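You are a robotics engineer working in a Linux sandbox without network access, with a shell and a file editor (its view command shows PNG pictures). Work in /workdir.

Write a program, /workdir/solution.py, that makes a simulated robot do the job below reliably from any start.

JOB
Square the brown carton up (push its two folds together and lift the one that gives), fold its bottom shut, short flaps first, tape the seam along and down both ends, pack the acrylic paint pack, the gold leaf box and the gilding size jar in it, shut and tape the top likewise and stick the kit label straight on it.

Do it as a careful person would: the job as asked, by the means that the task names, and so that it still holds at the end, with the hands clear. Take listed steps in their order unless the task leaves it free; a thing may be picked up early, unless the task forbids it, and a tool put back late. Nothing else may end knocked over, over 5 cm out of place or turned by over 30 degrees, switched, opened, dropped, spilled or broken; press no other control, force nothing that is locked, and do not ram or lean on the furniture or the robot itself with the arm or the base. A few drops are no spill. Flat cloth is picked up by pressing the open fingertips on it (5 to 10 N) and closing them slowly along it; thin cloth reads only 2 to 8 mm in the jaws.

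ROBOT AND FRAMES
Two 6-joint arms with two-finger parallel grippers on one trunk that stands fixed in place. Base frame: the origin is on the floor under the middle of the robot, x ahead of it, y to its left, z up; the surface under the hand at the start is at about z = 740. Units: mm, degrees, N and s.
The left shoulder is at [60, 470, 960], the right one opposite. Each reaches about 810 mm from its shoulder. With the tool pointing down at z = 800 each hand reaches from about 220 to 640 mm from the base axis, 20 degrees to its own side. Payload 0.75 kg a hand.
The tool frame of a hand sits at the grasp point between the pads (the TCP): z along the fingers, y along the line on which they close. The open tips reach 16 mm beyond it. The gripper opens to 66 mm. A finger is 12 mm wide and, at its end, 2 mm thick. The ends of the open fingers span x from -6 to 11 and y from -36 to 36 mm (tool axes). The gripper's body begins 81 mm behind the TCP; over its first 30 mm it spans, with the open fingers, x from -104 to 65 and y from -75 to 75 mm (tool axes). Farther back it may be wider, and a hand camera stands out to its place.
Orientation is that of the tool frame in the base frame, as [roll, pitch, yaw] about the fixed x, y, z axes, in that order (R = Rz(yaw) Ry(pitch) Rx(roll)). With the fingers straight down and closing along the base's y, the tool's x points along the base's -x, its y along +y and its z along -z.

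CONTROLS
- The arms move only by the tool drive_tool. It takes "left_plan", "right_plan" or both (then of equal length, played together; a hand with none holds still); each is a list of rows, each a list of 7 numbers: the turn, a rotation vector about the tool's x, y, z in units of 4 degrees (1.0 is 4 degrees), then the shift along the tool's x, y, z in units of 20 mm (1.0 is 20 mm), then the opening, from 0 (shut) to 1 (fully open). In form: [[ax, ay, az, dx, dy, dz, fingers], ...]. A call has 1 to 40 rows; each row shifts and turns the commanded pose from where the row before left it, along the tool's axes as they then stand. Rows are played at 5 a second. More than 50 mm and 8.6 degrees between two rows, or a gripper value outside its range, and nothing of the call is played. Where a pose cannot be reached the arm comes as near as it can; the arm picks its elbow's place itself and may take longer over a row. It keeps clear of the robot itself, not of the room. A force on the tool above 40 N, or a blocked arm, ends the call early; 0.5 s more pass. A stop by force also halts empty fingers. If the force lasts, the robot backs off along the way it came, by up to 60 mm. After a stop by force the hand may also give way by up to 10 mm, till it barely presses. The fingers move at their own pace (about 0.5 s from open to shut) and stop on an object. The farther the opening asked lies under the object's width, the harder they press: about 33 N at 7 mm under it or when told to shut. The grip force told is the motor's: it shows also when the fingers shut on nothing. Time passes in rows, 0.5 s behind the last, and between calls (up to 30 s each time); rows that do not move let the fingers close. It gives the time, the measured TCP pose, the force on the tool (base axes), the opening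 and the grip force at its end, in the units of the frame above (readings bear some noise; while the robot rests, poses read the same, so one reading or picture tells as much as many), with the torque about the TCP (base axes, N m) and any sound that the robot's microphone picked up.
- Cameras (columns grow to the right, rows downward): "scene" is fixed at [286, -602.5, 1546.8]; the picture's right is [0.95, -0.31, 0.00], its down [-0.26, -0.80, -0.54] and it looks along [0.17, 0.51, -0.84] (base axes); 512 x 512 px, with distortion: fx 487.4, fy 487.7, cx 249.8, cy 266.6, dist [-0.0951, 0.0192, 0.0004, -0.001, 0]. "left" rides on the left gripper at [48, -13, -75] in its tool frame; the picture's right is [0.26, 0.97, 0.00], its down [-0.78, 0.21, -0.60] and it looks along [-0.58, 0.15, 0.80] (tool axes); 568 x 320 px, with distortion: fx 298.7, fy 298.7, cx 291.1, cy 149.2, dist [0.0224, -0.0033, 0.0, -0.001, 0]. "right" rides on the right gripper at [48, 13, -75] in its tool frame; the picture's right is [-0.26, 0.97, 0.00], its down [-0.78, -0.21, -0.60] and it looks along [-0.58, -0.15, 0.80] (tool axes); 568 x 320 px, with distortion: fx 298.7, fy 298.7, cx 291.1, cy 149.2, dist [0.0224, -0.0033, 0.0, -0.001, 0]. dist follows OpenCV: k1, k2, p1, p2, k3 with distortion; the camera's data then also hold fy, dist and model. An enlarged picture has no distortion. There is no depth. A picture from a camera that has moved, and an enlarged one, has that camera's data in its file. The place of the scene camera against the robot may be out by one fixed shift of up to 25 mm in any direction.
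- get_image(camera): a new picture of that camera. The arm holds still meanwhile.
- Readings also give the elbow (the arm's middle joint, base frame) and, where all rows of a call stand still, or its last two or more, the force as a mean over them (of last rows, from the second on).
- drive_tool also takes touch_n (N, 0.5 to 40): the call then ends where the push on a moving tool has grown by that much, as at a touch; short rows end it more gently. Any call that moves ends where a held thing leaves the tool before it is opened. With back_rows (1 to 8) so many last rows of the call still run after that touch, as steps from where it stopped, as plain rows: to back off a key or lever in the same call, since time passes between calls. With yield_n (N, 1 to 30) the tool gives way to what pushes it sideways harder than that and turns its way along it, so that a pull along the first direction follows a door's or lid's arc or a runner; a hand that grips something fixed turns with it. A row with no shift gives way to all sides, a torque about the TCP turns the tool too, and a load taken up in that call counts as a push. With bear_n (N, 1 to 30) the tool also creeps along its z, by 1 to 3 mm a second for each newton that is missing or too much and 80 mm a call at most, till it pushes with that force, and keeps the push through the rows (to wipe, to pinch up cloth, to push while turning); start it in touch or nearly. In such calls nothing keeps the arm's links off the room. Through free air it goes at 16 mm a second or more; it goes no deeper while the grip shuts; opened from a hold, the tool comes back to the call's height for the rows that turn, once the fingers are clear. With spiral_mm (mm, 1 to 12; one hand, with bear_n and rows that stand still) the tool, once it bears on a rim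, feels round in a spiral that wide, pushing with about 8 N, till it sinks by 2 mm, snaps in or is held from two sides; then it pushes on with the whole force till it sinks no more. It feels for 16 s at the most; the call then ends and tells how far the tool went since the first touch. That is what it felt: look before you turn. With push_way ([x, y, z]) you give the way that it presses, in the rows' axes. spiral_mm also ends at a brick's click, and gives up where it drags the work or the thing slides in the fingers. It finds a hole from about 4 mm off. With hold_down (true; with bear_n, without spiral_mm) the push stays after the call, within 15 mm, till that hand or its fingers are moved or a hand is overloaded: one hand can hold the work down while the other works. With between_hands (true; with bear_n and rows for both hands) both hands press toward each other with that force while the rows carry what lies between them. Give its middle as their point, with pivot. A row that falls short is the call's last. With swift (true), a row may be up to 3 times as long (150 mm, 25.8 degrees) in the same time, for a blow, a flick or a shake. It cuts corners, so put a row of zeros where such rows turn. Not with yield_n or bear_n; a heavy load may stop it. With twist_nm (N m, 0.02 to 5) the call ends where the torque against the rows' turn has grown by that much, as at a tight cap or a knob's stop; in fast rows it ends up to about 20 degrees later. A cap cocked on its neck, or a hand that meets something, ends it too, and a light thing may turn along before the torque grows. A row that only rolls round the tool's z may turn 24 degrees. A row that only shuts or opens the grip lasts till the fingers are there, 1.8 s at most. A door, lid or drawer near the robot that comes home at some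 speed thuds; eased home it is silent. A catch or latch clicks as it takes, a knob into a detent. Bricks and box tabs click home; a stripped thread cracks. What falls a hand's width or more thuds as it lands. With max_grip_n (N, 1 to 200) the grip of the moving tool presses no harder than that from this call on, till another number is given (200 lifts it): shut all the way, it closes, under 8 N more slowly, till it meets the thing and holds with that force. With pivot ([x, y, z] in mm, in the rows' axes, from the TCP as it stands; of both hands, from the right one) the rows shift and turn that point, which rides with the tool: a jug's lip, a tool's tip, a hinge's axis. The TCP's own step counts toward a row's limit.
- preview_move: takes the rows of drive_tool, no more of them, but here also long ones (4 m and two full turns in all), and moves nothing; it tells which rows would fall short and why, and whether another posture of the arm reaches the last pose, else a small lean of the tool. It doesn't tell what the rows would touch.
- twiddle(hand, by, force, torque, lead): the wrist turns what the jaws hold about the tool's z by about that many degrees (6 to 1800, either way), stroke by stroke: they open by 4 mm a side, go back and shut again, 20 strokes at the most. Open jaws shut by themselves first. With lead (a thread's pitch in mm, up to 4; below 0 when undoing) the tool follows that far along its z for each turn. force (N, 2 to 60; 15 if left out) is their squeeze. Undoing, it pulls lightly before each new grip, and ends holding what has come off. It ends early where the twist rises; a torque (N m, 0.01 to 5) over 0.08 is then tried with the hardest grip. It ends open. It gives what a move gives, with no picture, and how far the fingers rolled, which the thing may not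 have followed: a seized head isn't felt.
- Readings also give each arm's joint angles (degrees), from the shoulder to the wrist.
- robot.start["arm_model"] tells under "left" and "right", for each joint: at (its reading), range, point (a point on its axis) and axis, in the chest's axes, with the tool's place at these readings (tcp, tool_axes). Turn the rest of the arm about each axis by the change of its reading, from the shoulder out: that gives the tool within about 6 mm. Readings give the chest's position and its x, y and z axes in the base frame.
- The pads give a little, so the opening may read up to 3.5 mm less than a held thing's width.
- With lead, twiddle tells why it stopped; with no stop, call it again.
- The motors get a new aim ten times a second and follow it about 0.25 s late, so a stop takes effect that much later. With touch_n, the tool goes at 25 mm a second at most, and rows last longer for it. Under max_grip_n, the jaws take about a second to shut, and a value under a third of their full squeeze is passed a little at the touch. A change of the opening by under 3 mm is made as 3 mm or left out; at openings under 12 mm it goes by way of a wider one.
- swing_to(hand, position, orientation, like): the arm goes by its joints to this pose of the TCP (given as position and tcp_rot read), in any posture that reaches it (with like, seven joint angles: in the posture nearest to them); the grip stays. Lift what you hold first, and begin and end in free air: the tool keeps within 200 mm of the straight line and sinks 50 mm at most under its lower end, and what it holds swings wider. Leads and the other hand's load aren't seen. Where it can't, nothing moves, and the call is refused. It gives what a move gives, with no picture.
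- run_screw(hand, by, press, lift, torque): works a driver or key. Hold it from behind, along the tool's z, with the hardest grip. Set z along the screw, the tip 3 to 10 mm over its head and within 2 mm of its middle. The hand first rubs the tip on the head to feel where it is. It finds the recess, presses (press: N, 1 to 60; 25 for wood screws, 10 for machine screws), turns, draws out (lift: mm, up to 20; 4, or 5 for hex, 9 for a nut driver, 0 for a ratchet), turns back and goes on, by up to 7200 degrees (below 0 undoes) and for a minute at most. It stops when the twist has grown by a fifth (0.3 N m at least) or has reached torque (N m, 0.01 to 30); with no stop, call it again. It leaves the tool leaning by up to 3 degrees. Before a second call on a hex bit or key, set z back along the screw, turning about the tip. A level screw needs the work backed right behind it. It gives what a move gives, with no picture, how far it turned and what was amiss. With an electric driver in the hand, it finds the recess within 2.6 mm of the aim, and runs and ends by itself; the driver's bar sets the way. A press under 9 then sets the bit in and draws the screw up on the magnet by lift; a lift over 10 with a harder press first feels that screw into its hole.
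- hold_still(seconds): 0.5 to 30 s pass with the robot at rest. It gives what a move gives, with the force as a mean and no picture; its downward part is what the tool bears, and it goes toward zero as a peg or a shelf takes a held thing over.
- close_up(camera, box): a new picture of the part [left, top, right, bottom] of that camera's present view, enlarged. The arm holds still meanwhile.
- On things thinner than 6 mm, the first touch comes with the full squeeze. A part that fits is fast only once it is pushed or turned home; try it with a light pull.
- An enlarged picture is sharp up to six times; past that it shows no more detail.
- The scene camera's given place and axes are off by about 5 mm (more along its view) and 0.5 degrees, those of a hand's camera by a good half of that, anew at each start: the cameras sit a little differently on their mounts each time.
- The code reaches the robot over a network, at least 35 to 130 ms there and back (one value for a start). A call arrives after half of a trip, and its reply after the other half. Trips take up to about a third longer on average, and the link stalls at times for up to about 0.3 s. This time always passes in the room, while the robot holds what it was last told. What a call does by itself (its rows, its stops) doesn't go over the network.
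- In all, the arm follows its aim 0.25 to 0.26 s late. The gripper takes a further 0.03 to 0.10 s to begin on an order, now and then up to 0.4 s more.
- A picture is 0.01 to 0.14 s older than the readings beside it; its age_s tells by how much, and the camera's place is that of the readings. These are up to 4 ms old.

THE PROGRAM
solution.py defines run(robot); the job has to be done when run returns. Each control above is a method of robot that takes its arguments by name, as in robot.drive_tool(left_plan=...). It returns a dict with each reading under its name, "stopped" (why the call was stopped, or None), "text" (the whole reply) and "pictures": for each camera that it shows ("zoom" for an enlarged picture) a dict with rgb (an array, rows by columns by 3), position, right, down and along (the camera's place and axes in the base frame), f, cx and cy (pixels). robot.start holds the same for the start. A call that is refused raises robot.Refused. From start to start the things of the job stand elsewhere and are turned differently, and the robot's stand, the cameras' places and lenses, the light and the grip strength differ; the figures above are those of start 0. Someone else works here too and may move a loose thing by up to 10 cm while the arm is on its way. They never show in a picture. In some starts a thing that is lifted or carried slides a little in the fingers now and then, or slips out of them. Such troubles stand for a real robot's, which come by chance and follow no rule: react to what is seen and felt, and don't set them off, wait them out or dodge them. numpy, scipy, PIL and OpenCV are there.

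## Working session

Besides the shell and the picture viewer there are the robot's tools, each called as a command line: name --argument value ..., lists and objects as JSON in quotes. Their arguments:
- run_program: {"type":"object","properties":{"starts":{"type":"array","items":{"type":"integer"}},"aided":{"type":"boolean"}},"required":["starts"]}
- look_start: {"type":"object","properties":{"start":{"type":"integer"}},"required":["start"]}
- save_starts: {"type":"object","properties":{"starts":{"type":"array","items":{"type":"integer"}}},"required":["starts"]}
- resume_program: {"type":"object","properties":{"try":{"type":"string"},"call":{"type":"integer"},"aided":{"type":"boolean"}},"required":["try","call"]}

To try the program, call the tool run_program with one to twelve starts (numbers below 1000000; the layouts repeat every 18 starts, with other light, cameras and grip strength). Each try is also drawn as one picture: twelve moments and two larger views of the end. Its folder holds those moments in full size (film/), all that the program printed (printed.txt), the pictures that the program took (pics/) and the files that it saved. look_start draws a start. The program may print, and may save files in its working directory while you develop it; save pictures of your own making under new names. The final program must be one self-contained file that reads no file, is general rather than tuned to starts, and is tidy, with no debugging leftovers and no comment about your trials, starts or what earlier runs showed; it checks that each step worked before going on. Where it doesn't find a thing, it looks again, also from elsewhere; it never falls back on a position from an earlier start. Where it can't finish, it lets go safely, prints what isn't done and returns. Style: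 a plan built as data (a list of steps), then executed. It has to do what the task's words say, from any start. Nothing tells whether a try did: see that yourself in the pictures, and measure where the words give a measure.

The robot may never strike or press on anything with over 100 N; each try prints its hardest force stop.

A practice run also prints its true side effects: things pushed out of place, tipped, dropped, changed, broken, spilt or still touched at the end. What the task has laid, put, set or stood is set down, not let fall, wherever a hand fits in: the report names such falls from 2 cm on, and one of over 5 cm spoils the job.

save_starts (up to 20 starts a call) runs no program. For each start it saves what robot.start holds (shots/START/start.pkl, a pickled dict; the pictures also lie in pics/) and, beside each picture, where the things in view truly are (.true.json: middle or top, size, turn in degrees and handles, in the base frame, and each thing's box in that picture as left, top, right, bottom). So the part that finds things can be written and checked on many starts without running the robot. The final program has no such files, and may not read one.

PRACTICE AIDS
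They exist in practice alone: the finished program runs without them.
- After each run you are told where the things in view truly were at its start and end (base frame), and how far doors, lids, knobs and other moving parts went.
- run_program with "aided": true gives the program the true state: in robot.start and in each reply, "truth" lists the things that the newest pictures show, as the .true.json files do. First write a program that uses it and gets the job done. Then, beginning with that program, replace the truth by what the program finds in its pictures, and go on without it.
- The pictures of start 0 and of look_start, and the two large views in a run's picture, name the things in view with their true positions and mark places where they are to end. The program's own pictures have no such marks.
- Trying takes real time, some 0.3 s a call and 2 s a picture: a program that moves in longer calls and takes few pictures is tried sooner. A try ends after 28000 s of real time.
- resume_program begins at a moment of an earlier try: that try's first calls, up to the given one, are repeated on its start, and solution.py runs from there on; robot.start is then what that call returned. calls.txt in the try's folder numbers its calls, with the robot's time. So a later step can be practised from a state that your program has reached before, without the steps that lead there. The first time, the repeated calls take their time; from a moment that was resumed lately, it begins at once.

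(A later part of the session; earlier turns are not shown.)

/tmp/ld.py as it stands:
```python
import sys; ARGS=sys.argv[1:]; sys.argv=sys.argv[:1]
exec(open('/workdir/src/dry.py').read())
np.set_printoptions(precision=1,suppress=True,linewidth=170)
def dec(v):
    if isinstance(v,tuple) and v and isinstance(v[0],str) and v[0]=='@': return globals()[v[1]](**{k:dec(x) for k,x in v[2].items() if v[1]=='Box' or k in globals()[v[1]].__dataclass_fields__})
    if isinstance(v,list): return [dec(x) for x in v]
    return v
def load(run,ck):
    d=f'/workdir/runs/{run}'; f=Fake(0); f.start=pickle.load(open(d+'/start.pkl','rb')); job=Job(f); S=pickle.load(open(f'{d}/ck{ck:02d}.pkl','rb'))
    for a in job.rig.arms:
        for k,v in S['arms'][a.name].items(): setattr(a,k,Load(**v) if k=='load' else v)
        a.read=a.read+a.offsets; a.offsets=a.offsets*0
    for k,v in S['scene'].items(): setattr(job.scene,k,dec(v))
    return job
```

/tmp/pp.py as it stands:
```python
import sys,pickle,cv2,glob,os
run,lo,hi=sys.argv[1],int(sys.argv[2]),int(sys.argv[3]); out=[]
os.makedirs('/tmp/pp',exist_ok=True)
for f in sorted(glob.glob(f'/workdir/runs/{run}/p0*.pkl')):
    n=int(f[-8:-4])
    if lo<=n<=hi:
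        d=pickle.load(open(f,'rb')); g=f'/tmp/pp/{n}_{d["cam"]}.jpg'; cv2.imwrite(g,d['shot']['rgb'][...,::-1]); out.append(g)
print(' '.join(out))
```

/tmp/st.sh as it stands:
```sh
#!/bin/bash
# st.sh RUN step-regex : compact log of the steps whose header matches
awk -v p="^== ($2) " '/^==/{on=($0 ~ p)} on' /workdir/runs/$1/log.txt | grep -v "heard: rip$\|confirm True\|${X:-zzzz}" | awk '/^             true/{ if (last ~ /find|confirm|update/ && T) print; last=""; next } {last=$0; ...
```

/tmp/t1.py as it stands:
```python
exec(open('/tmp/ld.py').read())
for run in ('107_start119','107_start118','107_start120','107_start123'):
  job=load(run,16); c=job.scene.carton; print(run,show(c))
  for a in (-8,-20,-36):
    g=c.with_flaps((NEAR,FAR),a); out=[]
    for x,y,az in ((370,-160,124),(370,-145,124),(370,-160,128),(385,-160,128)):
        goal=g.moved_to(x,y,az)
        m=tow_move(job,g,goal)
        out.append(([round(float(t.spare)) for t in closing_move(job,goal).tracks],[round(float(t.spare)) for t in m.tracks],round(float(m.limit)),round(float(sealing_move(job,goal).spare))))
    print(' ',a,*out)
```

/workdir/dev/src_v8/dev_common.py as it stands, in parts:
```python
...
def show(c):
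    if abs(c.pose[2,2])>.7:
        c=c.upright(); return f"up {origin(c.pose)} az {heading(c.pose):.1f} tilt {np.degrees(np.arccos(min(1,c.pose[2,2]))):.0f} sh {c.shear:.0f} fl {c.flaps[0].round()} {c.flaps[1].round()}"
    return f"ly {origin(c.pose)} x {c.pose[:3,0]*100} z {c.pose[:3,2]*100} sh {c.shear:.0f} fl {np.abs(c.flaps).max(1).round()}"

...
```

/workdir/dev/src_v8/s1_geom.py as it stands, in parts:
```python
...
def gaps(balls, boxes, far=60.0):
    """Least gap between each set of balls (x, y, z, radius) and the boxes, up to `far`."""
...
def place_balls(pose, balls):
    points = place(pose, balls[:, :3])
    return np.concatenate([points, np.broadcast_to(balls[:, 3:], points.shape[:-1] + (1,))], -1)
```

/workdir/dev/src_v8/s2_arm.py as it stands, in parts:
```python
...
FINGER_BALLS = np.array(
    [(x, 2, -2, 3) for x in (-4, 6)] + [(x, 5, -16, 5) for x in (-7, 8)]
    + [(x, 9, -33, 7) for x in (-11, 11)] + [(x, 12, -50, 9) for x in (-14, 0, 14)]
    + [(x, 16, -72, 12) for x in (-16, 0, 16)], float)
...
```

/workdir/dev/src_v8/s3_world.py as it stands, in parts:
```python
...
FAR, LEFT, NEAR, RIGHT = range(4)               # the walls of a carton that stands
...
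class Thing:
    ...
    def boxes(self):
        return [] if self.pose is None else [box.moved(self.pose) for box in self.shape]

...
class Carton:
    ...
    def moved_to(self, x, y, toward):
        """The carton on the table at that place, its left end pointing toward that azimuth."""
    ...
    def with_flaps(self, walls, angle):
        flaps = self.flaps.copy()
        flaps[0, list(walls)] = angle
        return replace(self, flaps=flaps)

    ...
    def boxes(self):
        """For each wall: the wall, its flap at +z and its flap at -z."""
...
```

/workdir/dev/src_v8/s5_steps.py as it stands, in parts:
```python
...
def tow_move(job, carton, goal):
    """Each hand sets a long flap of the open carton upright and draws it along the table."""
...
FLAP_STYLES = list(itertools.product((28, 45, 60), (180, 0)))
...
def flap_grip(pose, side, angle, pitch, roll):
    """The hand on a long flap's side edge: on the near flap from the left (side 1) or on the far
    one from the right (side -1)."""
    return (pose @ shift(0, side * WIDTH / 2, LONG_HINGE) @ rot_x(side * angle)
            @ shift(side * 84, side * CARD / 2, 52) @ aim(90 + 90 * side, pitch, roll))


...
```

```bash
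cd /workdir/src; sed -i 's/round(float(\([a-z_.]*\(([a-z,]*).spare\)\?\)))/round(max(-99,float(\1)))/g' /tmp/t1.py; python /tmp/t1.py
```

```text
107_start119 up [334.9 -14.5 792.2] az 91.7 tilt 0 sh 92 fl [-34. -33. -36. -35.] [90. 90. 90. 90.]
  -8 ([12, 10, 8, 12], [12, 12], 12, 5) ([12, 11, 7, 12], [12, 12], 12, 1) ([12, 12, 9, 12], [12, 6], 12, 7) ([12, 10, 5, 12], [12, -99], 12, 5)
  -20 ([12, 10, 3, 12], [12, -99], 12, 3) ([12, 11, 1, 12], [12, -99], 12, 1) ([12, 12, -99, 12], [12, -99], 12, -99) ([12, 10, -99, 12], [12, -99], 12, -99)
  -36 ([12, 10, -99, 12], [12, -99], 12, -99) ([12, 11, -99, 12], [12, -99], 12, -99) ([12, 12, -99, 12], [12, -99], 12, -99) ([12, 10, -99, 12], [12, -99], 12, -99)
107_start118 up [336.6 -19.3 792.2] az 89.8 tilt 0 sh 94 fl [-33. -36. -35. -34.] [90. 90. 90. 90.]
  -8 ([12, 10, 8, 12], [12, 12], 12, 5) ([12, 11, 7, 12], [12, 12], 12, 1) ([12, 12, 9, 12], [12, 6], 12, 7) ([12, 10, 5, 12], [12, -99], 12, 5)
  -20 ([12, 10, 3, 12], [12, -99], 12, 3) ([12, 11, 1, 12], [12, -99], 12, 1) ([12, 12, -99, 12], [12, -99], 12, -99) ([12, 10, -99, 12], [12, -99], 12, -99)
  -36 ([12, 10, -99, 12], [12, -99], 12, -99) ([12, 11, -99, 12], [12, -99], 12, -99) ([12, 12, -99, 12], [12, -99], 12, -99) ([12, 10, -99, 12], [12, -99], 12, -99)
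107_start120 up [338.4 -13.  792.2] az 90.7 tilt 0 sh 92 fl [-36. -34. -32. -37.] [90. 90. 90. 90.]
  -8 ([12, 10, 8, 12], [12, 12], 12, 5) ([12, 11, 7, 12], [12, 12], 12, 1) ([12, 12, 9, 12], [12, 6], 12, 7) ([12, 10, 5, 12], [12, -99], 12, 5)
  -20 ([12, 10, 3, 12], [12, -99], 12, 3) ([12, 11, 1, 12], [12, -99], 12, 1) ([12, 12, -99, 12], [12, -99], 12, -99) ([12, 10, -99, 12], [12, -99], 12, -99)
  -36 ([12, 10, -99, 12], [12, -99], 12, -99) ([12, 11, -99, 12], [12, -99], 12, -99) ([12, 12, -99, 12], [12, -99], 12, -99) ([12, 10, -99, 12], [12, -99], 12, -99)
107_start123 up [342.7 -18.7 792.2] az 106.9 tilt 0 sh 93 fl [-33. -38. -34. -35.] [90. 90. 90. 90.]
  -8 ([12, 10, 8, 12], [12, 12], 12, 5) ([12, 11, 7, 12], [12, 12], 12, 1) ([12, 12, 9, 12], [12, 6], 12, 7) ([12, 10, 5, 12], [12, -99], 12, 5)
  -20 ([12, 10, 3, 12], [12, -99], 12, 3) ([12, 11, 1, 12], [12, -99], 12, 1) ([12, 12, -99, 12], [12, -99], 12, -99) ([12, 10, -99, 12], [12, -99], 12, -99)
  -36 ([12, 10, -99, 12], [12, -99], 12, -99) ([12, 11, -99, 12], [12, -99], 12, -99) ([12, 12, -99, 12], [12, -99], 12, -99) ([12, 10, -99, 12], [12, -99], 12, -99)
```

```bash
cd /workdir/src; cat > /tmp/t1.py <<'EOF'
exec(open('/tmp/ld.py').read())
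for run in ('107_start119','107_start123'):
  job=load(run,16); c=job.scene.carton; print(run,show(c))
  goal=c.with_flaps((NEAR,FAR),-8).moved_to(370,-160,124)
  for p in (28,36,40,45,52,60):
    FLAP_STYLES[:]=[(p,180),(p,0)]
    m=tow_move(job,c,goal); print(p,[round(float(t.spare),1) if np.isfinite(t.spare) else None for t in m.tracks])
for short in (-26,-30):
  for last in (-8,0,11):
    g=goal.with_flaps((LEFT,RIGHT),short); box=[g.boxes()[3*LEFT+1]]
    out=[]
    for pitch in (28,36,45,52):
        H=flap_grip(g.pose,1,last,pitch,180)
        b=np.vstack([place_balls(H@np.diag([1,s,1,1]),FINGER_BALLS) for s in (1,-1)])
        out.append(round(float(gaps(b,box)),1))
    print(short,last,out)
EOF
python /tmp/t1.py
```

```text
107_start119 up [334.9 -14.5 792.2] az 91.7 tilt 0 sh 92 fl [-34. -33. -36. -35.] [90. 90. 90. 90.]
28 [12.0, 8.5]
36 [9.5, 10.0]
40 [1.3, 10.6]
45 [-59.9]
52 [-1.4]
60 [12.0, 12.0]
107_start123 up [342.7 -18.7 792.2] az 106.9 tilt 0 sh 93 fl [-33. -38. -34. -35.] [90. 90. 90. 90.]
28 [12.0, 8.5]
36 [8.0, 3.9]
40 [-4.0]
45 [-41.1]
52 [8.4, None]
60 [12.0, None]
-26 -8 [-7.8, -2.8, 5.3, 11.6]
-26 0 [-9.3, -3.6, 4.5, 10.8]
-26 11 [-10.1, -5.3, 2.0, 8.3]
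-30 -8 [-3.9, 1.8, 9.7, 16.0]
-30 0 [-4.1, 1.3, 9.1, 15.4]
-30 11 [-5.2, -0.0, 7.0, 13.2]
```

```bash
cd /workdir; for s in 122 114 126 128; do echo "#### $s"; grep -n "^!!" runs/107_start$s/log.txt; done; T=1 /tmp/st.sh 107_start122 '14' | head -40;  T=1 /tmp/st.sh 107_start114 '14' | head -60
```

```text
#### 122
174:!! Setback at 'pack the gold leaf box': it has not worked
#### 114
163:!! Setback at 'pack the gold leaf box': a move was stopped: stopped in row 5 (left hand): the held thing left the tool; the commanded pose is now the measured one
192:!! Setback at 'pack the gold leaf box': the jaws have missed the gold leaf box
#### 126
133:!! Setback at 'stand it top up': a move was stopped: stopped in row 6 (left hand): the held thing left the tool; the commanded pose is now the measured one
#### 128
95:!! Setback at 'tape the bottom': a move was stopped: stopped in row 5 (right hand): the held thing left the tool; the commanded pose is now the measured one
== 14 pack the gold leaf box (call 524, t 1124)
 536 lift l [344 315 837] e[-2.3 -0.3 -0.6] r0.5 F[-1 2 -6] w48.9
 541 down l [307 -32 768] e[-0.8 0.3 -1.4] r0.2 F[-2 3 3] w48.9
 543 find None [193/210 d0.8 n1 p3] up [337.4 13.5 792.2] az 103.7 tilt 0 sh 93 fl [-32 -35 -34 -35] [90 90 90 90]
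 true up [335.6 15.2 792.4] az 104.0 tilt 0 sh 92 fl [-33 -34 -35 -37] [90 90 90 90]
 550 item_shows False (6 calls)
!! Setback at 'pack the gold leaf box': it has not worked
 true up [337.9 13.8 792.4] az 103.4 tilt 0 sh 92 fl [-33 -34 -35 -37] [90 0 90 90]
 558 away r [212 -175 1204] e[-0.1 -0 -2.8] r0.3 F[-4 -4 -5] w66.0
 559 away l [321 -59 1055] e[-0.1 1.9 -0.9] r0.2 F[-6 15 -5] w65.0
 559 find None [185/203 d0.9 n1 p3] up [337.3 14.6 792.2] az 103.6 tilt 0 sh 93 fl [-32 -34 -32 -36] [90 90 90 90]
 true up [335.6 15.2 792.4] az 104.0 tilt 0 sh 92 fl [-33 -34 -35 -37] [90 90 90 90]
 562 find None [185/200 d1.0 n1 p3] up [337.2 14.2 792.2] az 103.7 tilt 0 sh 93 fl [-32 -34 -32 -36] [90 90 90 90]
 true up [335.6 15.2 792.4] az 104.0 tilt 0 sh 92 fl [-33 -34 -35 -37] [90 90 90 90]
 565 find None [182/198 d1.0 n1 p3] up [337 14.1 792.2] az 103.8 tilt 0 sh 93 fl [-32 -34 -32 -36] [90 90 90 90]
 true up [335.6 15.2 792.4] az 104.0 tilt 0 sh 92 fl [-33 -34 -35 -37] [90 90 90 90]
 568 find None [182/194 d1.1 n1 p3] up [337 14.1 792.2] az 103.8 tilt 0 sh 93 fl [-32 -35 -32 -36] [90 90 90 90]
 true up [335.6 15.2 792.4] az 104.0 tilt 0 sh 92 fl [-33 -34 -35 -37] [90 90 90 90]
 571 find None [182/197 d1.1 n1 p3] up [336.9 13.9 792.2] az 103.8 tilt 0 sh 93 fl [-32 -35 -32 -36] [90 90 90 90]
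 true up [335.6 15.2 792.4] az 104.0 tilt 0 sh 92 fl [-33 -34 -35 -37] [90 90 90 90]
 574 item_shows True (2 calls)
 576 find None [157/173 d0.9 n1 p3] up [337.4 13.7 792.2] az 103.7 tilt 0 sh 93 fl [-32 -34 -32 -35] [90 90 90 90]
 true up [335.6 15.2 792.4] az 104.0 tilt 0 sh 92 fl [-33 -34 -35 -37] [90 90 90 90]
 579 item_shows True (2 calls)
== 14 pack the gold leaf box (call 473, t 976)
 STOP stopped in row 5 (left hand): the held thing left the tool; the commanded pose is now the measured one
 487 lift l [568 262 823] e[0 0 0] r0.0 F[0 0 -1] w23.7
!! Setback at 'pack the gold leaf box': a move was stopped: stopped in row 5 (left hand): the held thing left the tool; the commanded pose is now the 
 true up [335 -16 792.5] az 91.2 tilt 0 sh 92 fl [-34 -33 0 0] [90 90 90 90]
 489 away r [394 -628 1167] e[1.6 -3.3 -4.8] r0.5 F[-5 3 -8] w65.9
 490 away l [552 277 897] e[5 -2.9 11.1] r1.7 F[11 -3 -2] w11.8
 490 find None [39/59 d1.1 n6 p2] gold leaf box [556.7 260.9] -22 err [-0.8 -4.2] 0.6
 496 find None [95/106 d1.0 n1 p1] up [336.6 -11.8 792.2] az 91.0 tilt 0 sh 92 fl [-35 -30 -31 -37] [90 90 90 90]
 true up [335.9 -12.2 792.5] az 91.3 tilt 0 sh 92 fl [-34 -33 -35 0] [90 90 90 90]
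 497 find None [95/102 d1.0 n1 p1] up [336.5 -11.6 792.2] az 91.0 tilt 0 sh 92 fl [-35 -29 -31 -37] [90 90 90 90]
 true up [335.9 -12.2 792.5] az 91.3 tilt 0 sh 92 fl [-34 -33 -35 0] [90 90 90 90]
 498 find None [96/102 d1.0 n1 p1] up [336.6 -11.6 792.2] az 91.1 tilt 0 sh 92 fl [-35 -29 -31 -37] [90 90 90 90]
 true up [335.9 -12.2 792.5] az 91.3 tilt 0 sh 92 fl [-34 -33 -35 0] [90 90 90 90]
 499 find None [97/102 d1.0 n1 p1] up [336.6 -11.6 792.2] az 91.1 tilt 0 sh 92 fl [-35 -29 -31 -37] [90 90 90 90]
 true up [335.9 -12.2 792.5] az 91.3 tilt 0 sh 92 fl [-34 -33 -35 0] [90 90 90 90]
 500 find None [95/102 d1.0 n1 p1] up [336.6 -11.6 792.2] az 91.0 tilt 0 sh 92 fl [-35 -29 -31 -37] [90 90 90 90]
 true up [335.9 -12.2 792.5] az 91.3 tilt 0 sh 92 fl [-34 -33 -35 0] [90 90 90 90]
 501 item_shows True (2 calls)
 503 find None [96/106 d1.0 n1 p2] up [336.4 -11.5 792.2] az 91.1 tilt 0 sh 92 fl [-35 -30 -31 -37] [90 90 90 90]
 true up [335.9 -12.2 792.3] az 91.3 tilt 0 sh 92 fl [-34 -33 -35 -35] [90 90 90 0]
== 14 pack the gold leaf box (call 505, t 1014)
 506 find None [47/63 d1.1 n6 p2] gold leaf box [554.6 262.3] -23 err [-2.9 -2.8] -0.4
 516 confirm False [0/34 d15.0 n1 p2] gold leaf box [557.1 261.5] -23 err [-76.4 8.3] -0.8
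 519 find None [55/65 d1.2 n2 p2] gold leaf box [630.9 251.1] -25 err [-2.6 -2.2] -3.1
 526 confirm False [34/40 d1.3 n1 p2] gold leaf box [632.8 249.4] -21 err [-0.8 -3.8] 0.6
 528 find None [57/66 d1.0 n6 p2] gold leaf box [630.8 251.8] -24 err [-2.7 -1.4] -2.2
 535 confirm False [29/35 d1.3 n1 p2] gold leaf box [632 249.6] -20 err [-1.5 -3.6] 1.6
 537 find None [58/69 d1.0 n2 p2] gold leaf box [631.3 251] -22 err [-2.2 -2.2] -0.4
!! Setback at 'pack the gold leaf box': the jaws have missed the gold leaf box
 true up [335 -16 792.4] az 91.2 tilt 0 sh 92 fl [-34 -33 0 0] [90 90 90 0]
 554 away r [393 -628 1166] e[1.3 -3 -5.4] r0.3 F[-6 3 -8] w65.9
 555 away l [625 271 815] e[-0.8 -0.9 -5.8] r0.5 F[13 -3 -4] w65.5
 555 find None [95/102 d0.9 n1 p1] up [336.5 -11.7 792.2] az 91.0 tilt 0 sh 92 fl [-35 -30 -31 -37] [90 90 90 90]
 true up [336 -12.2 792.4] az 91.3 tilt 0 sh 92 fl [-34 -33 0 0] [90 90 90 0]
 556 find None [95/102 d1.0 n1 p1] up [336.6 -11.6 792.2] az 91.0 tilt 0 sh 92 fl [-35 -29 -31 -37] [90 90 90 90]
 true up [336 -12.2 792.4] az 91.3 tilt 0 sh 92 fl [-34 -33 0 0] [90 90 90 0]
 557 find None [96/102 d1.0 n1 p1] up [336.6 -11.6 792.2] az 91.0 tilt 0 sh 92 fl [-35 -29 -31 -37] [90 90 90 90]
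 true up [336 -12.2 792.4] az 91.3 tilt 0 sh 92 fl [-34 -33 0 0] [90 90 90 0]
 558 find None [95/102 d1.0 n1 p1] up [336.6 -11.6 792.2] az 91.0 tilt 0 sh 92 fl [-35 -29 -31 -37] [90 90 90 90]
 true up [336 -12.2 792.4] az 91.3 tilt 0 sh 92 fl [-34 -33 0 0] [90 90 90 0]
 559 find None [95/102 d1.0 n1 p1] up [336.6 -11.6 792.2] az 91.1 tilt 0 sh 92 fl [-34 -29 -31 -37] [90 90 90 90]
 true up [336 -12.2 792.4] az 91.3 tilt 0 sh 92 fl [-34 -33 0 0] [90 90 90 0]
 560 item_shows True (2 calls)
 562 find None [95/100 d1.1 n1 p2] up [336.2 -11.9 792.2] az 91.1 tilt 0 sh 92 fl [-35 -31 -31 -37] [90 90 90 90]
 true up [335.9 -12.2 792.3] az 91.3 tilt 0 sh 92 fl [-34 -33 -35 -35] [90 90 90 0]
== 14 pack the gold leaf box (call 564, t 1073)
 565 find None [36/50 d1.2 n6 p2] gold leaf box [630.5 250.1] -19 err [-4 -3.2] 3.1
 578 confirm False [25/43 d1.3 n1 p2] gold leaf box [631.9 249.3] -19 err [-2.7 -3.9] 3.2
 581 find None [36/45 d1.2 n6 p2] gold leaf box [632 249.5] -19 err [-2.5 -3.7] 3.3
 596 lift l [644 247 837] e[-0.7 -0.7 -0.5] r0.4 F[0 1 -5] w52.5
 603 down l [299 -51 778] e[1.3 -2 6.8] r1.0 F[-2 3 3] w52.2
 605 find None [76/82 d1.1 n1 p2] up [336.2 -11.7 792.2] az 91.1 tilt 0 sh 92 fl [-35 -31 -31 -37] [90 90 90 90]
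 true up [335.9 -12.3 792.3] az 91.3 tilt 0 sh 92 fl [-34 -33 -35 -35] [90 0 90 90]
 607 item_shows True (2 calls)
```

```bash
cd /workdir; cat src/s4_2eyes.py
```

```text
# ---------------------------------------------------------------------------- looking

TABLE_LOW, TABLE_HIGH = vec(220, -720), vec(900, 480)       # where things may lie
LOOKOUTS = (((400, 80), (420, 280), (460, -470), (600, -200)),
            ((540, 180), (320, 200), (350, -600), (400, -250)),
            ((420, -60), (540, 380), (560, -580), (620, -20)))
LOOKS = np.array([aim(toward, dip, roll) for toward in range(0, 360, 30)
                  for dip in (42, 56, 70, 84) for roll in range(0, 360, 45)])
RESTS = [vec(inward, lean, elbow, 0, 75, 0) for inward in (10, -25, -60, -85)
         for lean, elbow in ((-35, 125), (-15, 95), (-50, 150))]
JOINT_ERROR, HAND_CAMERA_ERROR, SCENE_CAMERA_ERROR = (
    vec(1, 1, 1, 2.5, 2.5, 2.5), vec(2, 2, 3, .3, .3, .3), vec(14, 14, 14, .5, .5, .5))
SLIGHT = 400.0      # area by which a shape may disagree with the pictures
SLIPPAGE = vec(8, 2, 8, 4, 10, 4)       # how far a thing may shift and turn about the pads' middle


def extent(thing):
    """The middle of the thing, and how far it reaches from there."""
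    corners = np.vstack([box.dots(1e3) for box in thing.boxes()])
    middle = (corners.min(0) + corners.max(0)) / 2
    return middle, np.linalg.norm(corners - middle, axis=1).max()


def offset_between(first, second):
    """How far apart two estimates of a thing are, at the most."""
    corners = np.vstack([box.dots(1e3) for box in first.boxes()])
    return np.linalg.norm(place(second.pose @ invert(first.pose), corners) - corners, axis=1).max()


class Sighting(NamedTuple):
    thing: object
    fit: Fit

    def tell(self, thing):
        """If the sighting is sure, let the thing be as it was seen."""
        if self.fit.sure:
            vars(thing).update(vars(self.thing))
        return self.fit.sure


def best_sighting(sightings):
    return max(sightings, key=lambda sighting: sighting.fit.score, default=None)


class Eyes:
    """Finds the things with the cameras, moving the arms to see or to let see."""

    def __init__(self, rig, scene):
        self.rig, self.scene = rig, scene
        shots = rig.robot.start["pictures"]
        self.fixed = Camera("scene", None, shots["scene"])
        self.hands = {arm: Camera(arm.name, arm, shots[arm.name]) for arm in rig.arms}
        self.wide = Picture(self.fixed, shots["scene"], self.body())

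    def body(self):
        return np.vstack([arm.body(Load()) for arm in self.rig.arms])

    def snap(self, camera):
        shot = self.rig.call("get_image", camera=camera.name)["pictures"][camera.name]
        return Picture(camera, shot, self.body())

    def zoom(self, point, radius):
        """The fixed camera's picture of what lies round the point."""
        local = place(invert(self.wide.pose), point)
        limit = len(self.wide.shown)
        half = np.clip(self.wide.lens[0, 0] * radius / local[2], limit / 10, limit / 2)
        spot = self.wide.pixels(local).clip(half, limit - half)
        reply = self.rig.call("close_up", camera="scene", box=np.r_[spot - half, spot + half].round().tolist())
        return Picture(self.fixed, reply["pictures"]["zoom"], self.body())

    def glance(self, point, radius):
        """Pictures from those cameras that see the point as the arms stand."""
        def sees(arm):
            local = place(invert(arm.pose @ self.hands[arm].mount), point)
            return local[2] < 550 and np.hypot(*local[:2]) < .7 * local[2] + radius

        return [self.zoom(point, radius + 100)] + [
            self.snap(camera) for arm, camera in self.hands.items() if sees(arm)]

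    def viewpoints(self, arm, point, distances):
        """Joint angles, clear of everything, with which the hand's camera looks at the point."""
        poses = np.vstack([shift(*point) @ LOOKS @ back(distance) for distance in distances])
        joints = arm.solve(poses @ invert(self.hands[arm].mount))[0]
        joints = joints[((joints > JOINT_LOW + 10) & (joints < JOINT_HIGH - 10)).all(1)
                        & (joints[:, 2] > 30) & (np.abs(joints[:, 3]) < 100) & (joints[:, 4] > 20)]
        return self.clear(arm, joints)

    def clear(self, arm, joints):
        balls = arm.balls(joints, 1.0)
        return joints[(self.scene.room().gaps(balls, strict=True) > 35)
                      & (ball_gaps(balls, self.rig.other(arm).body()) > 50)]

    def take_place(self, arm, choices, point, radius):
        """Go to the nearest of the joint angles that leave the fixed camera its view."""
        eye = origin(self.wide.pose)
        rays = point + radius * np.vstack([NOWHERE, np.eye(3), -np.eye(3)[:2]]) - eye
        balls = arm.balls(choices, 1.0)
        aside = np.linalg.norm(np.cross(balls[..., None, :3] - eye, unit(rays)), axis=-1)
        blocked = (aside < balls[..., 3:] + 10).any(1).mean(1)
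        costs = sweep(choices - arm.joints) + 1200 * blocked
        for joints in choices[np.argsort(costs)[:4]]:
            with suppress(NoWay):
                return self.rig.travel(arm, joints, self.scene.room(), 1.0)
        raise NoWay(f"the {arm.name} arm cannot get to a place to look from")

    def rest(self, arm, point, radius=150):
        self.take_place(arm, self.clear(arm, np.array(RESTS)), point, radius)

    def face(self, arm, point, radius):
        """A picture of what lies round the point from that hand; none if it cannot get there."""
        choices = self.viewpoints(arm, point, np.maximum(vec(1.7, 2.2, 2.7) * radius, 250))
        if not len(choices):
            self.rest(arm, point, radius)
            return []
        self.take_place(arm, choices, point, radius)
        return [self.snap(self.hands[arm])]

    def inspect(self, arm, point, outward):
        """Close pictures of the point from several places, all as nearly `outward` of it as can be."""
        choices = self.viewpoints(arm, point, (220, 270, 330))
        eyes = origin(arm.hand(choices) @ self.hands[arm].mount)
        ranked = choices[np.argsort(-unit(eyes - point) @ outward)]
        for group in np.array_split(ranked[:30], 3):
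            with suppress(NoWay):
                self.take_place(arm, group, point, 0)
                yield self.snap(self.hands[arm])

    def watchers(self, y):
        """The free arms that can look at that part of the table."""
        return [arm for arm in self.rig.arms if arm.is_free and arm.side * y > -300]

    def views(self, point, radius):
        pictures = [picture for arm in self.watchers(point[1]) for picture in self.face(arm, point, radius)]
        return pictures + [self.zoom(point, radius + 100)]

    def surroundings(self, thing):
        return [self.scene.table] + ROBOT_BOXES + self.scene.boxes(thing)

    def refine(self, thing, pictures):
        result = fit(pictures, lambda values: thing.varied(values).boxes(), thing.spread,
                     (16, 9, 5, 3), self.surroundings(thing))
        return Sighting(thing.varied(result.values), result)

    def locate(self, thing, pictures, low=TABLE_LOW, high=TABLE_HIGH):
        """Matches for the thing between two corners on the table."""
        others = self.scene.boxes(thing)
        motions = search(pictures, thing.boxes(), self.surroundings(thing), low, high,
                         thing.turns, thing.grain)
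        sightings = [self.refine(thing.at(motion @ thing.pose), pictures) for motion in motions]
        return [sighting for sighting in sightings
                if gaps(as_balls(origin(sighting.thing.boxes()[0].pose)[None]), others) > 14]

    def near_by(self, thing, pictures):
        """The best match for the thing in the shape it is believed to have."""
        spot, best = origin(thing.boxes()[0].pose)[:2], self.refine(thing, pictures)
        if best.fit.share < .8:
            best = best_sighting([best] + self.locate(thing, pictures, spot - 150, spot + 150))
        return best if best.fit.share > .88 else self.refine(best.thing, pictures)

    def reshape(self, best, pictures):
        """Try other shapes for as long as they account for more of what the pictures show."""
        middle, radius = extent(best.thing)
        seen = Silhouette(pictures, middle, radius + 90, *self.surroundings(best.thing))

        def misfit(thing):
            return seen.misfit(thing.boxes())

        while best.thing.rivals() and misfit(best.thing) > SLIGHT:
            rival = max((self.refine(shape, pictures) for shape in sorted(best.thing.rivals(), key=misfit)[:10]),
                        key=lambda sighting: sighting.fit.share - misfit(sighting.thing) / 5e3)
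            if misfit(rival.thing) > .8 * misfit(best.thing) - SLIGHT / 2:
                break
            best = rival
        return best

    def sight(self, postures, pictures):
        """The best match for a thing in the first of the postures or, while that is poor, in the others."""
        sightings = []
        for guess in postures:
            sighting = self.near_by(guess, pictures)
            if not sightings or sighting.fit.share > SURE:
                sightings.append(self.reshape(sighting, pictures))
            if best_sighting(sightings).fit.share > PLAIN:
                break
        return best_sighting(sightings)

    def find(self, thing):
        """Bring what is believed about the thing up to date."""
        middle, radius = extent(thing)
        pictures = self.glance(middle, radius)
        sighting = self.sight([thing], pictures)
        if not sighting.fit.plain:
            guess = sighting.thing if sighting.fit.sure else thing
            sighting = self.sight(guess.postures(), self.views(*extent(guess)))
        if not sighting.tell(thing):
            self.discover([thing])

    def update(self, thing):
        """Correct what is believed about the thing by what shows as the arms stand."""
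        self.near_by(thing, self.glance(*extent(thing))).tell(thing)

    def in_hand(self, thing, arm, grip):
        """The thing's pose as the cameras show it in the hand, which took it with the pose `grip`."""
        def held(values):
            return thing.at(arm.pose @ back(PADS) @ nudge(values) @ invert(grip @ back(PADS)))

        result = fit(self.glance(*extent(held(np.zeros(6)))), lambda values: held(values).boxes(),
                     SLIPPAGE, (25, 16, 9, 5, 3, 3), BACKDROP)
        return Sighting(held(result.values), result)

    def confirm(self, thing, tolerance, leniency):
        """Whether the thing is where it is believed to be, by what shows as the arms stand."""
        sighting = self.refine(thing, self.glance(*extent(thing)))
        near = offset_between(thing, sighting.thing) < tolerance + leniency + sighting.fit.doubt
        sighting.tell(thing)
        hidden = sighting.fit.shown < min(12, 4 + 3 * sighting.fit.matched + leniency)
        return hidden or (near and sighting.fit.share > SURE - .09 * leniency)

    def discover(self, things, pictures=()):
        """Search the whole table for the things, from ever more places."""
        missing, pictures = list(things), list(pictures)
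        for spots in LOOKOUTS:
            for x, y in spots:
                arm = self.rig.left if y > -100 else self.rig.right
                if arm.is_free:
                    pictures += self.face(arm, vec(x, y, TABLE), 160)
            pictures.append(self.snap(self.fixed))
            for thing in list(missing):
                best = best_sighting(sighting for posture in thing.postures()
                                     for sighting in self.locate(posture, pictures))
                if best and (self.sight([best.thing], pictures).tell(thing)
                             or self.sight([best.thing], self.views(*extent(best.thing))).tell(thing)):
                    missing = [other for other in missing if other is not thing]
            if not missing:
                return pictures
        raise Trouble("cannot find the " + " and the ".join(thing.name for thing in missing))

    def table_edges(self, pictures):
        """How near and how far to the left the table shows."""
        xs, ys = np.arange(150, 900, 5.0), np.arange(-900, 650, 5.0)
        grid = np.stack(np.meshgrid(xs, ys, [TABLE], indexing="ij"), -1)[:, :, 0]
        shows = np.any([picture.shares("table", grid) > .6 for picture in pictures], 0)
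        return xs[shows.sum(1) > 40].min(), ys[shows.sum(0) > 20].max()

    def calibration_views(self, arm, point, count=10):
        """Pictures of what lies at the point from postures that differ much."""
        self.rest(self.rig.other(arm), point)
        choices, chosen = self.viewpoints(arm, point, (300, 350, 400, 470)), [arm.joints]
        for _ in range(min(count, len(choices))):
            apart = np.linalg.norm((choices[:, None] - chosen) * vec(2, 2, 1.5, 1, 1, .6), axis=-1)
            chosen.append(choices[apart.min(1).argmax()])
        chosen, pictures = chosen[1:], []
        while chosen:
            joints = chosen.pop(np.argmin(sweep(np.array(chosen) - arm.joints)))
            with suppress(NoWay):
                self.rig.travel(arm, joints, self.scene.room(), 1.0)
                pictures.append(self.snap(self.hands[arm]))
        return pictures

    def calibrate(self, carton, pictures):
        """Find the errors of joints and cameras with which all pictures show one flat carton."""
        def sketch(values):
            rows = values[12:].reshape(5, 6).copy()
            self.fixed.error = rows[0]
            for i, (arm, camera) in enumerate(self.hands.items()):
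                arm.offsets, camera.error = rows[1 + i], rows[3 + i]
            return carton.varied(values[:12]).boxes()

        spread = np.r_[2 * carton.spread, SCENE_CAMERA_ERROR, JOINT_ERROR, JOINT_ERROR,
                       HAND_CAMERA_ERROR, HAND_CAMERA_ERROR]
        result = fit(pictures, sketch, spread, (55, 40, 25, 14, 8, 5, 3, 3), self.surroundings(carton))
        sketch(result.values)
        for arm in self.rig.arms:
            arm.start_afresh()
        return carton.varied(result.values[:12])

    def spot_flat_carton(self):
        """Roughly where the flat carton lies; the cameras need not agree yet."""
        guess = Carton.lying(shift(z=TABLE), FLAT)
        for x, y in ((430, -130), (450, -280), (450, 20)):
            pictures = self.views(vec(x, y, TABLE), 190)
            best = best_sighting(s for picture in pictures for s in self.locate(guess, [picture]))
            if best and best.fit.sure:
                return best.thing
        raise Trouble("cannot find the flat carton")

    def survey(self):
        """Calibrate arms and cameras on the flat carton, then find everything else."""
        scene, arms = self.scene, self.rig.arms
        for arm in arms:
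            self.rig.swing(arm, arm.joints)
        carton = self.spot_flat_carton()
        middle = origin(carton.pose)
        pictures = [picture for arm in arms for picture in self.calibration_views(arm, middle)]
        self.rest(self.rig.right, middle)
        pictures.append(self.zoom(middle, 230))
        carton = self.calibrate(carton, pictures)
        scene.near_edge, _ = self.table_edges(pictures)
        scene.carton = self.calibrate(carton, pictures)
        require(self.refine(scene.carton, pictures).fit.share > .8, "the pictures of the flat carton do not agree")
        paint, box, jar = scene.items
        things = [scene.feeder, scene.gun, scene.leaflet, paint, jar, box]
        scene.near_edge, scene.left_edge = self.table_edges(pictures + self.discover(things, pictures[::3]))
        scene.unseen = []
```

```bash
cd /workdir; python dev/sheet.py a 3 568 $(python /tmp/pp.py 107_start122 551 557) $(python /tmp/pp.py 107_start122 580 582) runs/107_start114/look_05{26,28,35,37}*; cat src/s4_1pic.py | sed -n 1,140p
```

```text
# ---------------------------------------------------------------------------- pictures

# Ranges of warmth (red over blue), greenness and lightness: logarithms, less the table's.
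COLOURS = {"table": ((-1, .2), (-.11, .11), (-1.1, .35)),
           "card": ((.66, 4), (-.15, .7), (-1.7, 2)),
           "green": ((-1, .8), (.11, 2), (-3, 2)),
           "glossy": ((-1, 4), (-2, 2), (-5, 4)),
           "pale": ((-1, .72), (-.12, .12), (-.6, 3)),
           "white": ((-1, .56), (-.12, .12), (-.1, 3)),
           "red": ((.4, 4), (-2, -.2), (-3, 2)),
           "orange": ((1.2, 4), (-.2, 2), (-3, 2))}
COLOUR_BLUR = np.float32((.12, .06, .2))
TONES = np.array([(1, 0, -1), (-.5, 1, -.5), (0, 1, 0)], np.float32)


def tones_of(rgb):
    """Warmth, greenness and lightness; a red that is cut off is estimated from green and blue."""
    logs = np.log(cv2.GaussianBlur(rgb.astype(np.float32), (0, 0), .8) + 6)
    red, green, blue = np.moveaxis(logs, -1, 0)
    red[:] = np.where(rgb[..., 0] < 250, red, np.maximum(red, green + .6 * (green - blue)))
    return logs @ TONES.T


class Camera:
    def __init__(self, name, arm, shot):
        self.name, self.arm = name, arm
        self.error = np.zeros(6)        # shift and turn from where it is said to be
        self.mount = np.eye(4) if arm is None else invert(arm.hand(arm.read)) @ said_pose(shot)
        tones = tones_of(shot["rgb"]).reshape(-1, 3)
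        lit = tones[tones[:, 2] > np.percentile(tones[:, 2], 30)]
        self.table_tone = np.median(lit[lit[:, 0] < np.percentile(lit[:, 0], 3) + .15], 0)


def said_pose(shot):
    pose = shift(*shot["position"])
    axes = np.transpose([shot["right"], shot["down"], shot["along"]])
    pose[:3, :3] = Rotation.from_matrix(axes).as_matrix()
    return pose


class Picture:
    """A picture without distortion, in which the robot's own body counts as hidden."""

    def __init__(self, camera, shot, body):
        self.camera, self.said = camera, said_pose(shot)
        self.read = camera.arm.read.copy() if camera.arm else None
        self.lens = np.array([(shot["f"], 0, shot["cx"]),
                              (0, shot.get("fy", shot["f"]), shot["cy"]), (0, 0, 1)])
        straighten = partial(cv2.undistort, cameraMatrix=self.lens,
                             distCoeffs=vec(*shot.get("dist", [0] * 5)))
        self.tones = tones_of(straighten(shot["rgb"])) - camera.table_tone
        self.masks = {}
        shown = np.ones(self.tones.shape[:2], np.uint8)
        for x, y, z, radius in place_balls(invert(self.pose), body):
            if z > radius + 15:
                size = shot["f"] * (radius + 4 + z / 60) * math.hypot(x, y, z) / z ** 2
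                cv2.circle(shown, self.pixels(vec(x, y, z)).round().astype(int), int(size), 0, -1)
        unlike_robot = ("table", "card", "green") + ("white",) * bool(camera.arm)
        coloured, gaudy = (sum(self.mask(colour) / 255 for colour in colours)
                           for colours in (unlike_robot, ("red", "orange")))
        shown |= (coloured > .5) & (self.tones[..., 2] > -.8) | (gaudy > .9)
        shown = cv2.morphologyEx(shown, cv2.MORPH_CLOSE, np.ones((5, 5), np.uint8))
        shown &= straighten(np.full_like(shown, 255)) // 255
        self.shown = 255 * cv2.erode(shown, np.ones((5, 5), np.uint8), borderValue=0)

    @property
    def pose(self):
        arm = self.camera.arm
        said = arm.hand(self.read + arm.offsets) @ self.camera.mount if arm else self.said
        return said @ nudge(self.camera.error)

    def pixels(self, points):
        """Where points, given in the camera's frame, show."""
        return (points / np.maximum(points[..., 2:], 1)) @ self.lens[:2].T

    def mask(self, colour):
        """For each pixel, from 0 to 255, how surely it has that colour."""
        if colour not in self.masks:
            low, high = np.float32(COLOURS[colour]).T
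            within = np.minimum(self.tones - low, high - self.tones) / COLOUR_BLUR
            most = 255 if colour == "table" else 255 - self.mask("table")
            self.masks[colour] = np.rint(np.clip(.5 + within.min(-1), 0, 1) * most).astype(np.uint8)
        return self.masks[colour]

    def sample(self, layer, points):
        """Values of a layer at rows of points, given in the camera's frame; a mask's are from 0 to 1."""
        values = cv2.remap(layer, self.pixels(points).astype(np.float32), None, cv2.INTER_LINEAR)
        return values / np.float32(255) if layer.dtype == np.uint8 else values

    def values(self, layer, points):
        """A layer's value at each of the points; NaN where it is hidden."""
        rows = place(invert(self.pose), points.reshape(-1, 3)).reshape(len(points), -1, 3)
        shown = (self.sample(self.shown, rows) > .9) & (rows[..., 2] > 20)
        return np.where(shown, self.sample(layer, rows), np.nan).reshape(points.shape[:-1])

    def shares(self, colour, points):
        return self.values(self.mask(colour), points)

    def warmth(self, points):
        return self.values(self.tones[..., 0].copy(), points)

    def find_edges(self, colour, points, normals, reach):
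        """Along each normal: how far away the colour ends, if it ends there, and if that shows."""
        def line(offsets):
            return points[:, None] + offsets[..., None] * normals[:, None]

        steps, window = np.linspace(-reach, reach, 41), np.linspace(-4, 4, 17)
        pixel = points[:, 2:] / self.lens[0, 0]
        shown = self.sample(self.shown, line(steps))
        sure = self.sample(self.mask(colour), line(steps))
        offsets = steps[np.cumsum((sure - .5) * shown, 1).argmax(1)]
        for _ in range(2):
            near = line(offsets[:, None] + pixel * window)
            tones = self.sample(self.tones, near) * (1, 1.5, .3)
            outer = tones[:, -3:].mean(1)
            step = tones[:, :3].mean(1) - outer
            mix = np.einsum("nij,nj->ni", tones - outer[:, None], step / (step ** 2).sum(1)[:, None].clip(1e-3))
            offsets = offsets + (mix.clip(0, 1).mean(1) - .5) * 8.5 * pixel[:, 0]
        sure = self.sample(self.mask(colour), near)
        found = (sure[:, :4].mean(1) - sure[:, -4:].mean(1) > .4) & (self.sample(self.shown, near).min(1) > .9)
        return offsets, found, shown[:, 20] > .9


# ---------------------------------------------------------------------------- outlines

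SURE, PLAIN = .62, .76      # share of an outline that must match, and that leaves no need to look on
ENDLESS_TABLE = box_between((-5e3, -5e3, TABLE - 20), (5e3, 5e3, TABLE), "table")
# The surround for a thing whose colours stand out against any background.
BACKDROP = [Box(shift(*side * axis), np.full(3, 15e3), "table") for axis in np.eye(3) for side in (2e4, -2e4)]


def stretched(box):
    """The matrix that stretches the unit box to this one."""
    return box.pose * np.r_[box.half, 1]


@cache
def unit_prism(is_round):
    """Face normals, and first and last points of the edges, of the unit box or cylinder."""
    sides = 24 if is_round else 4
```

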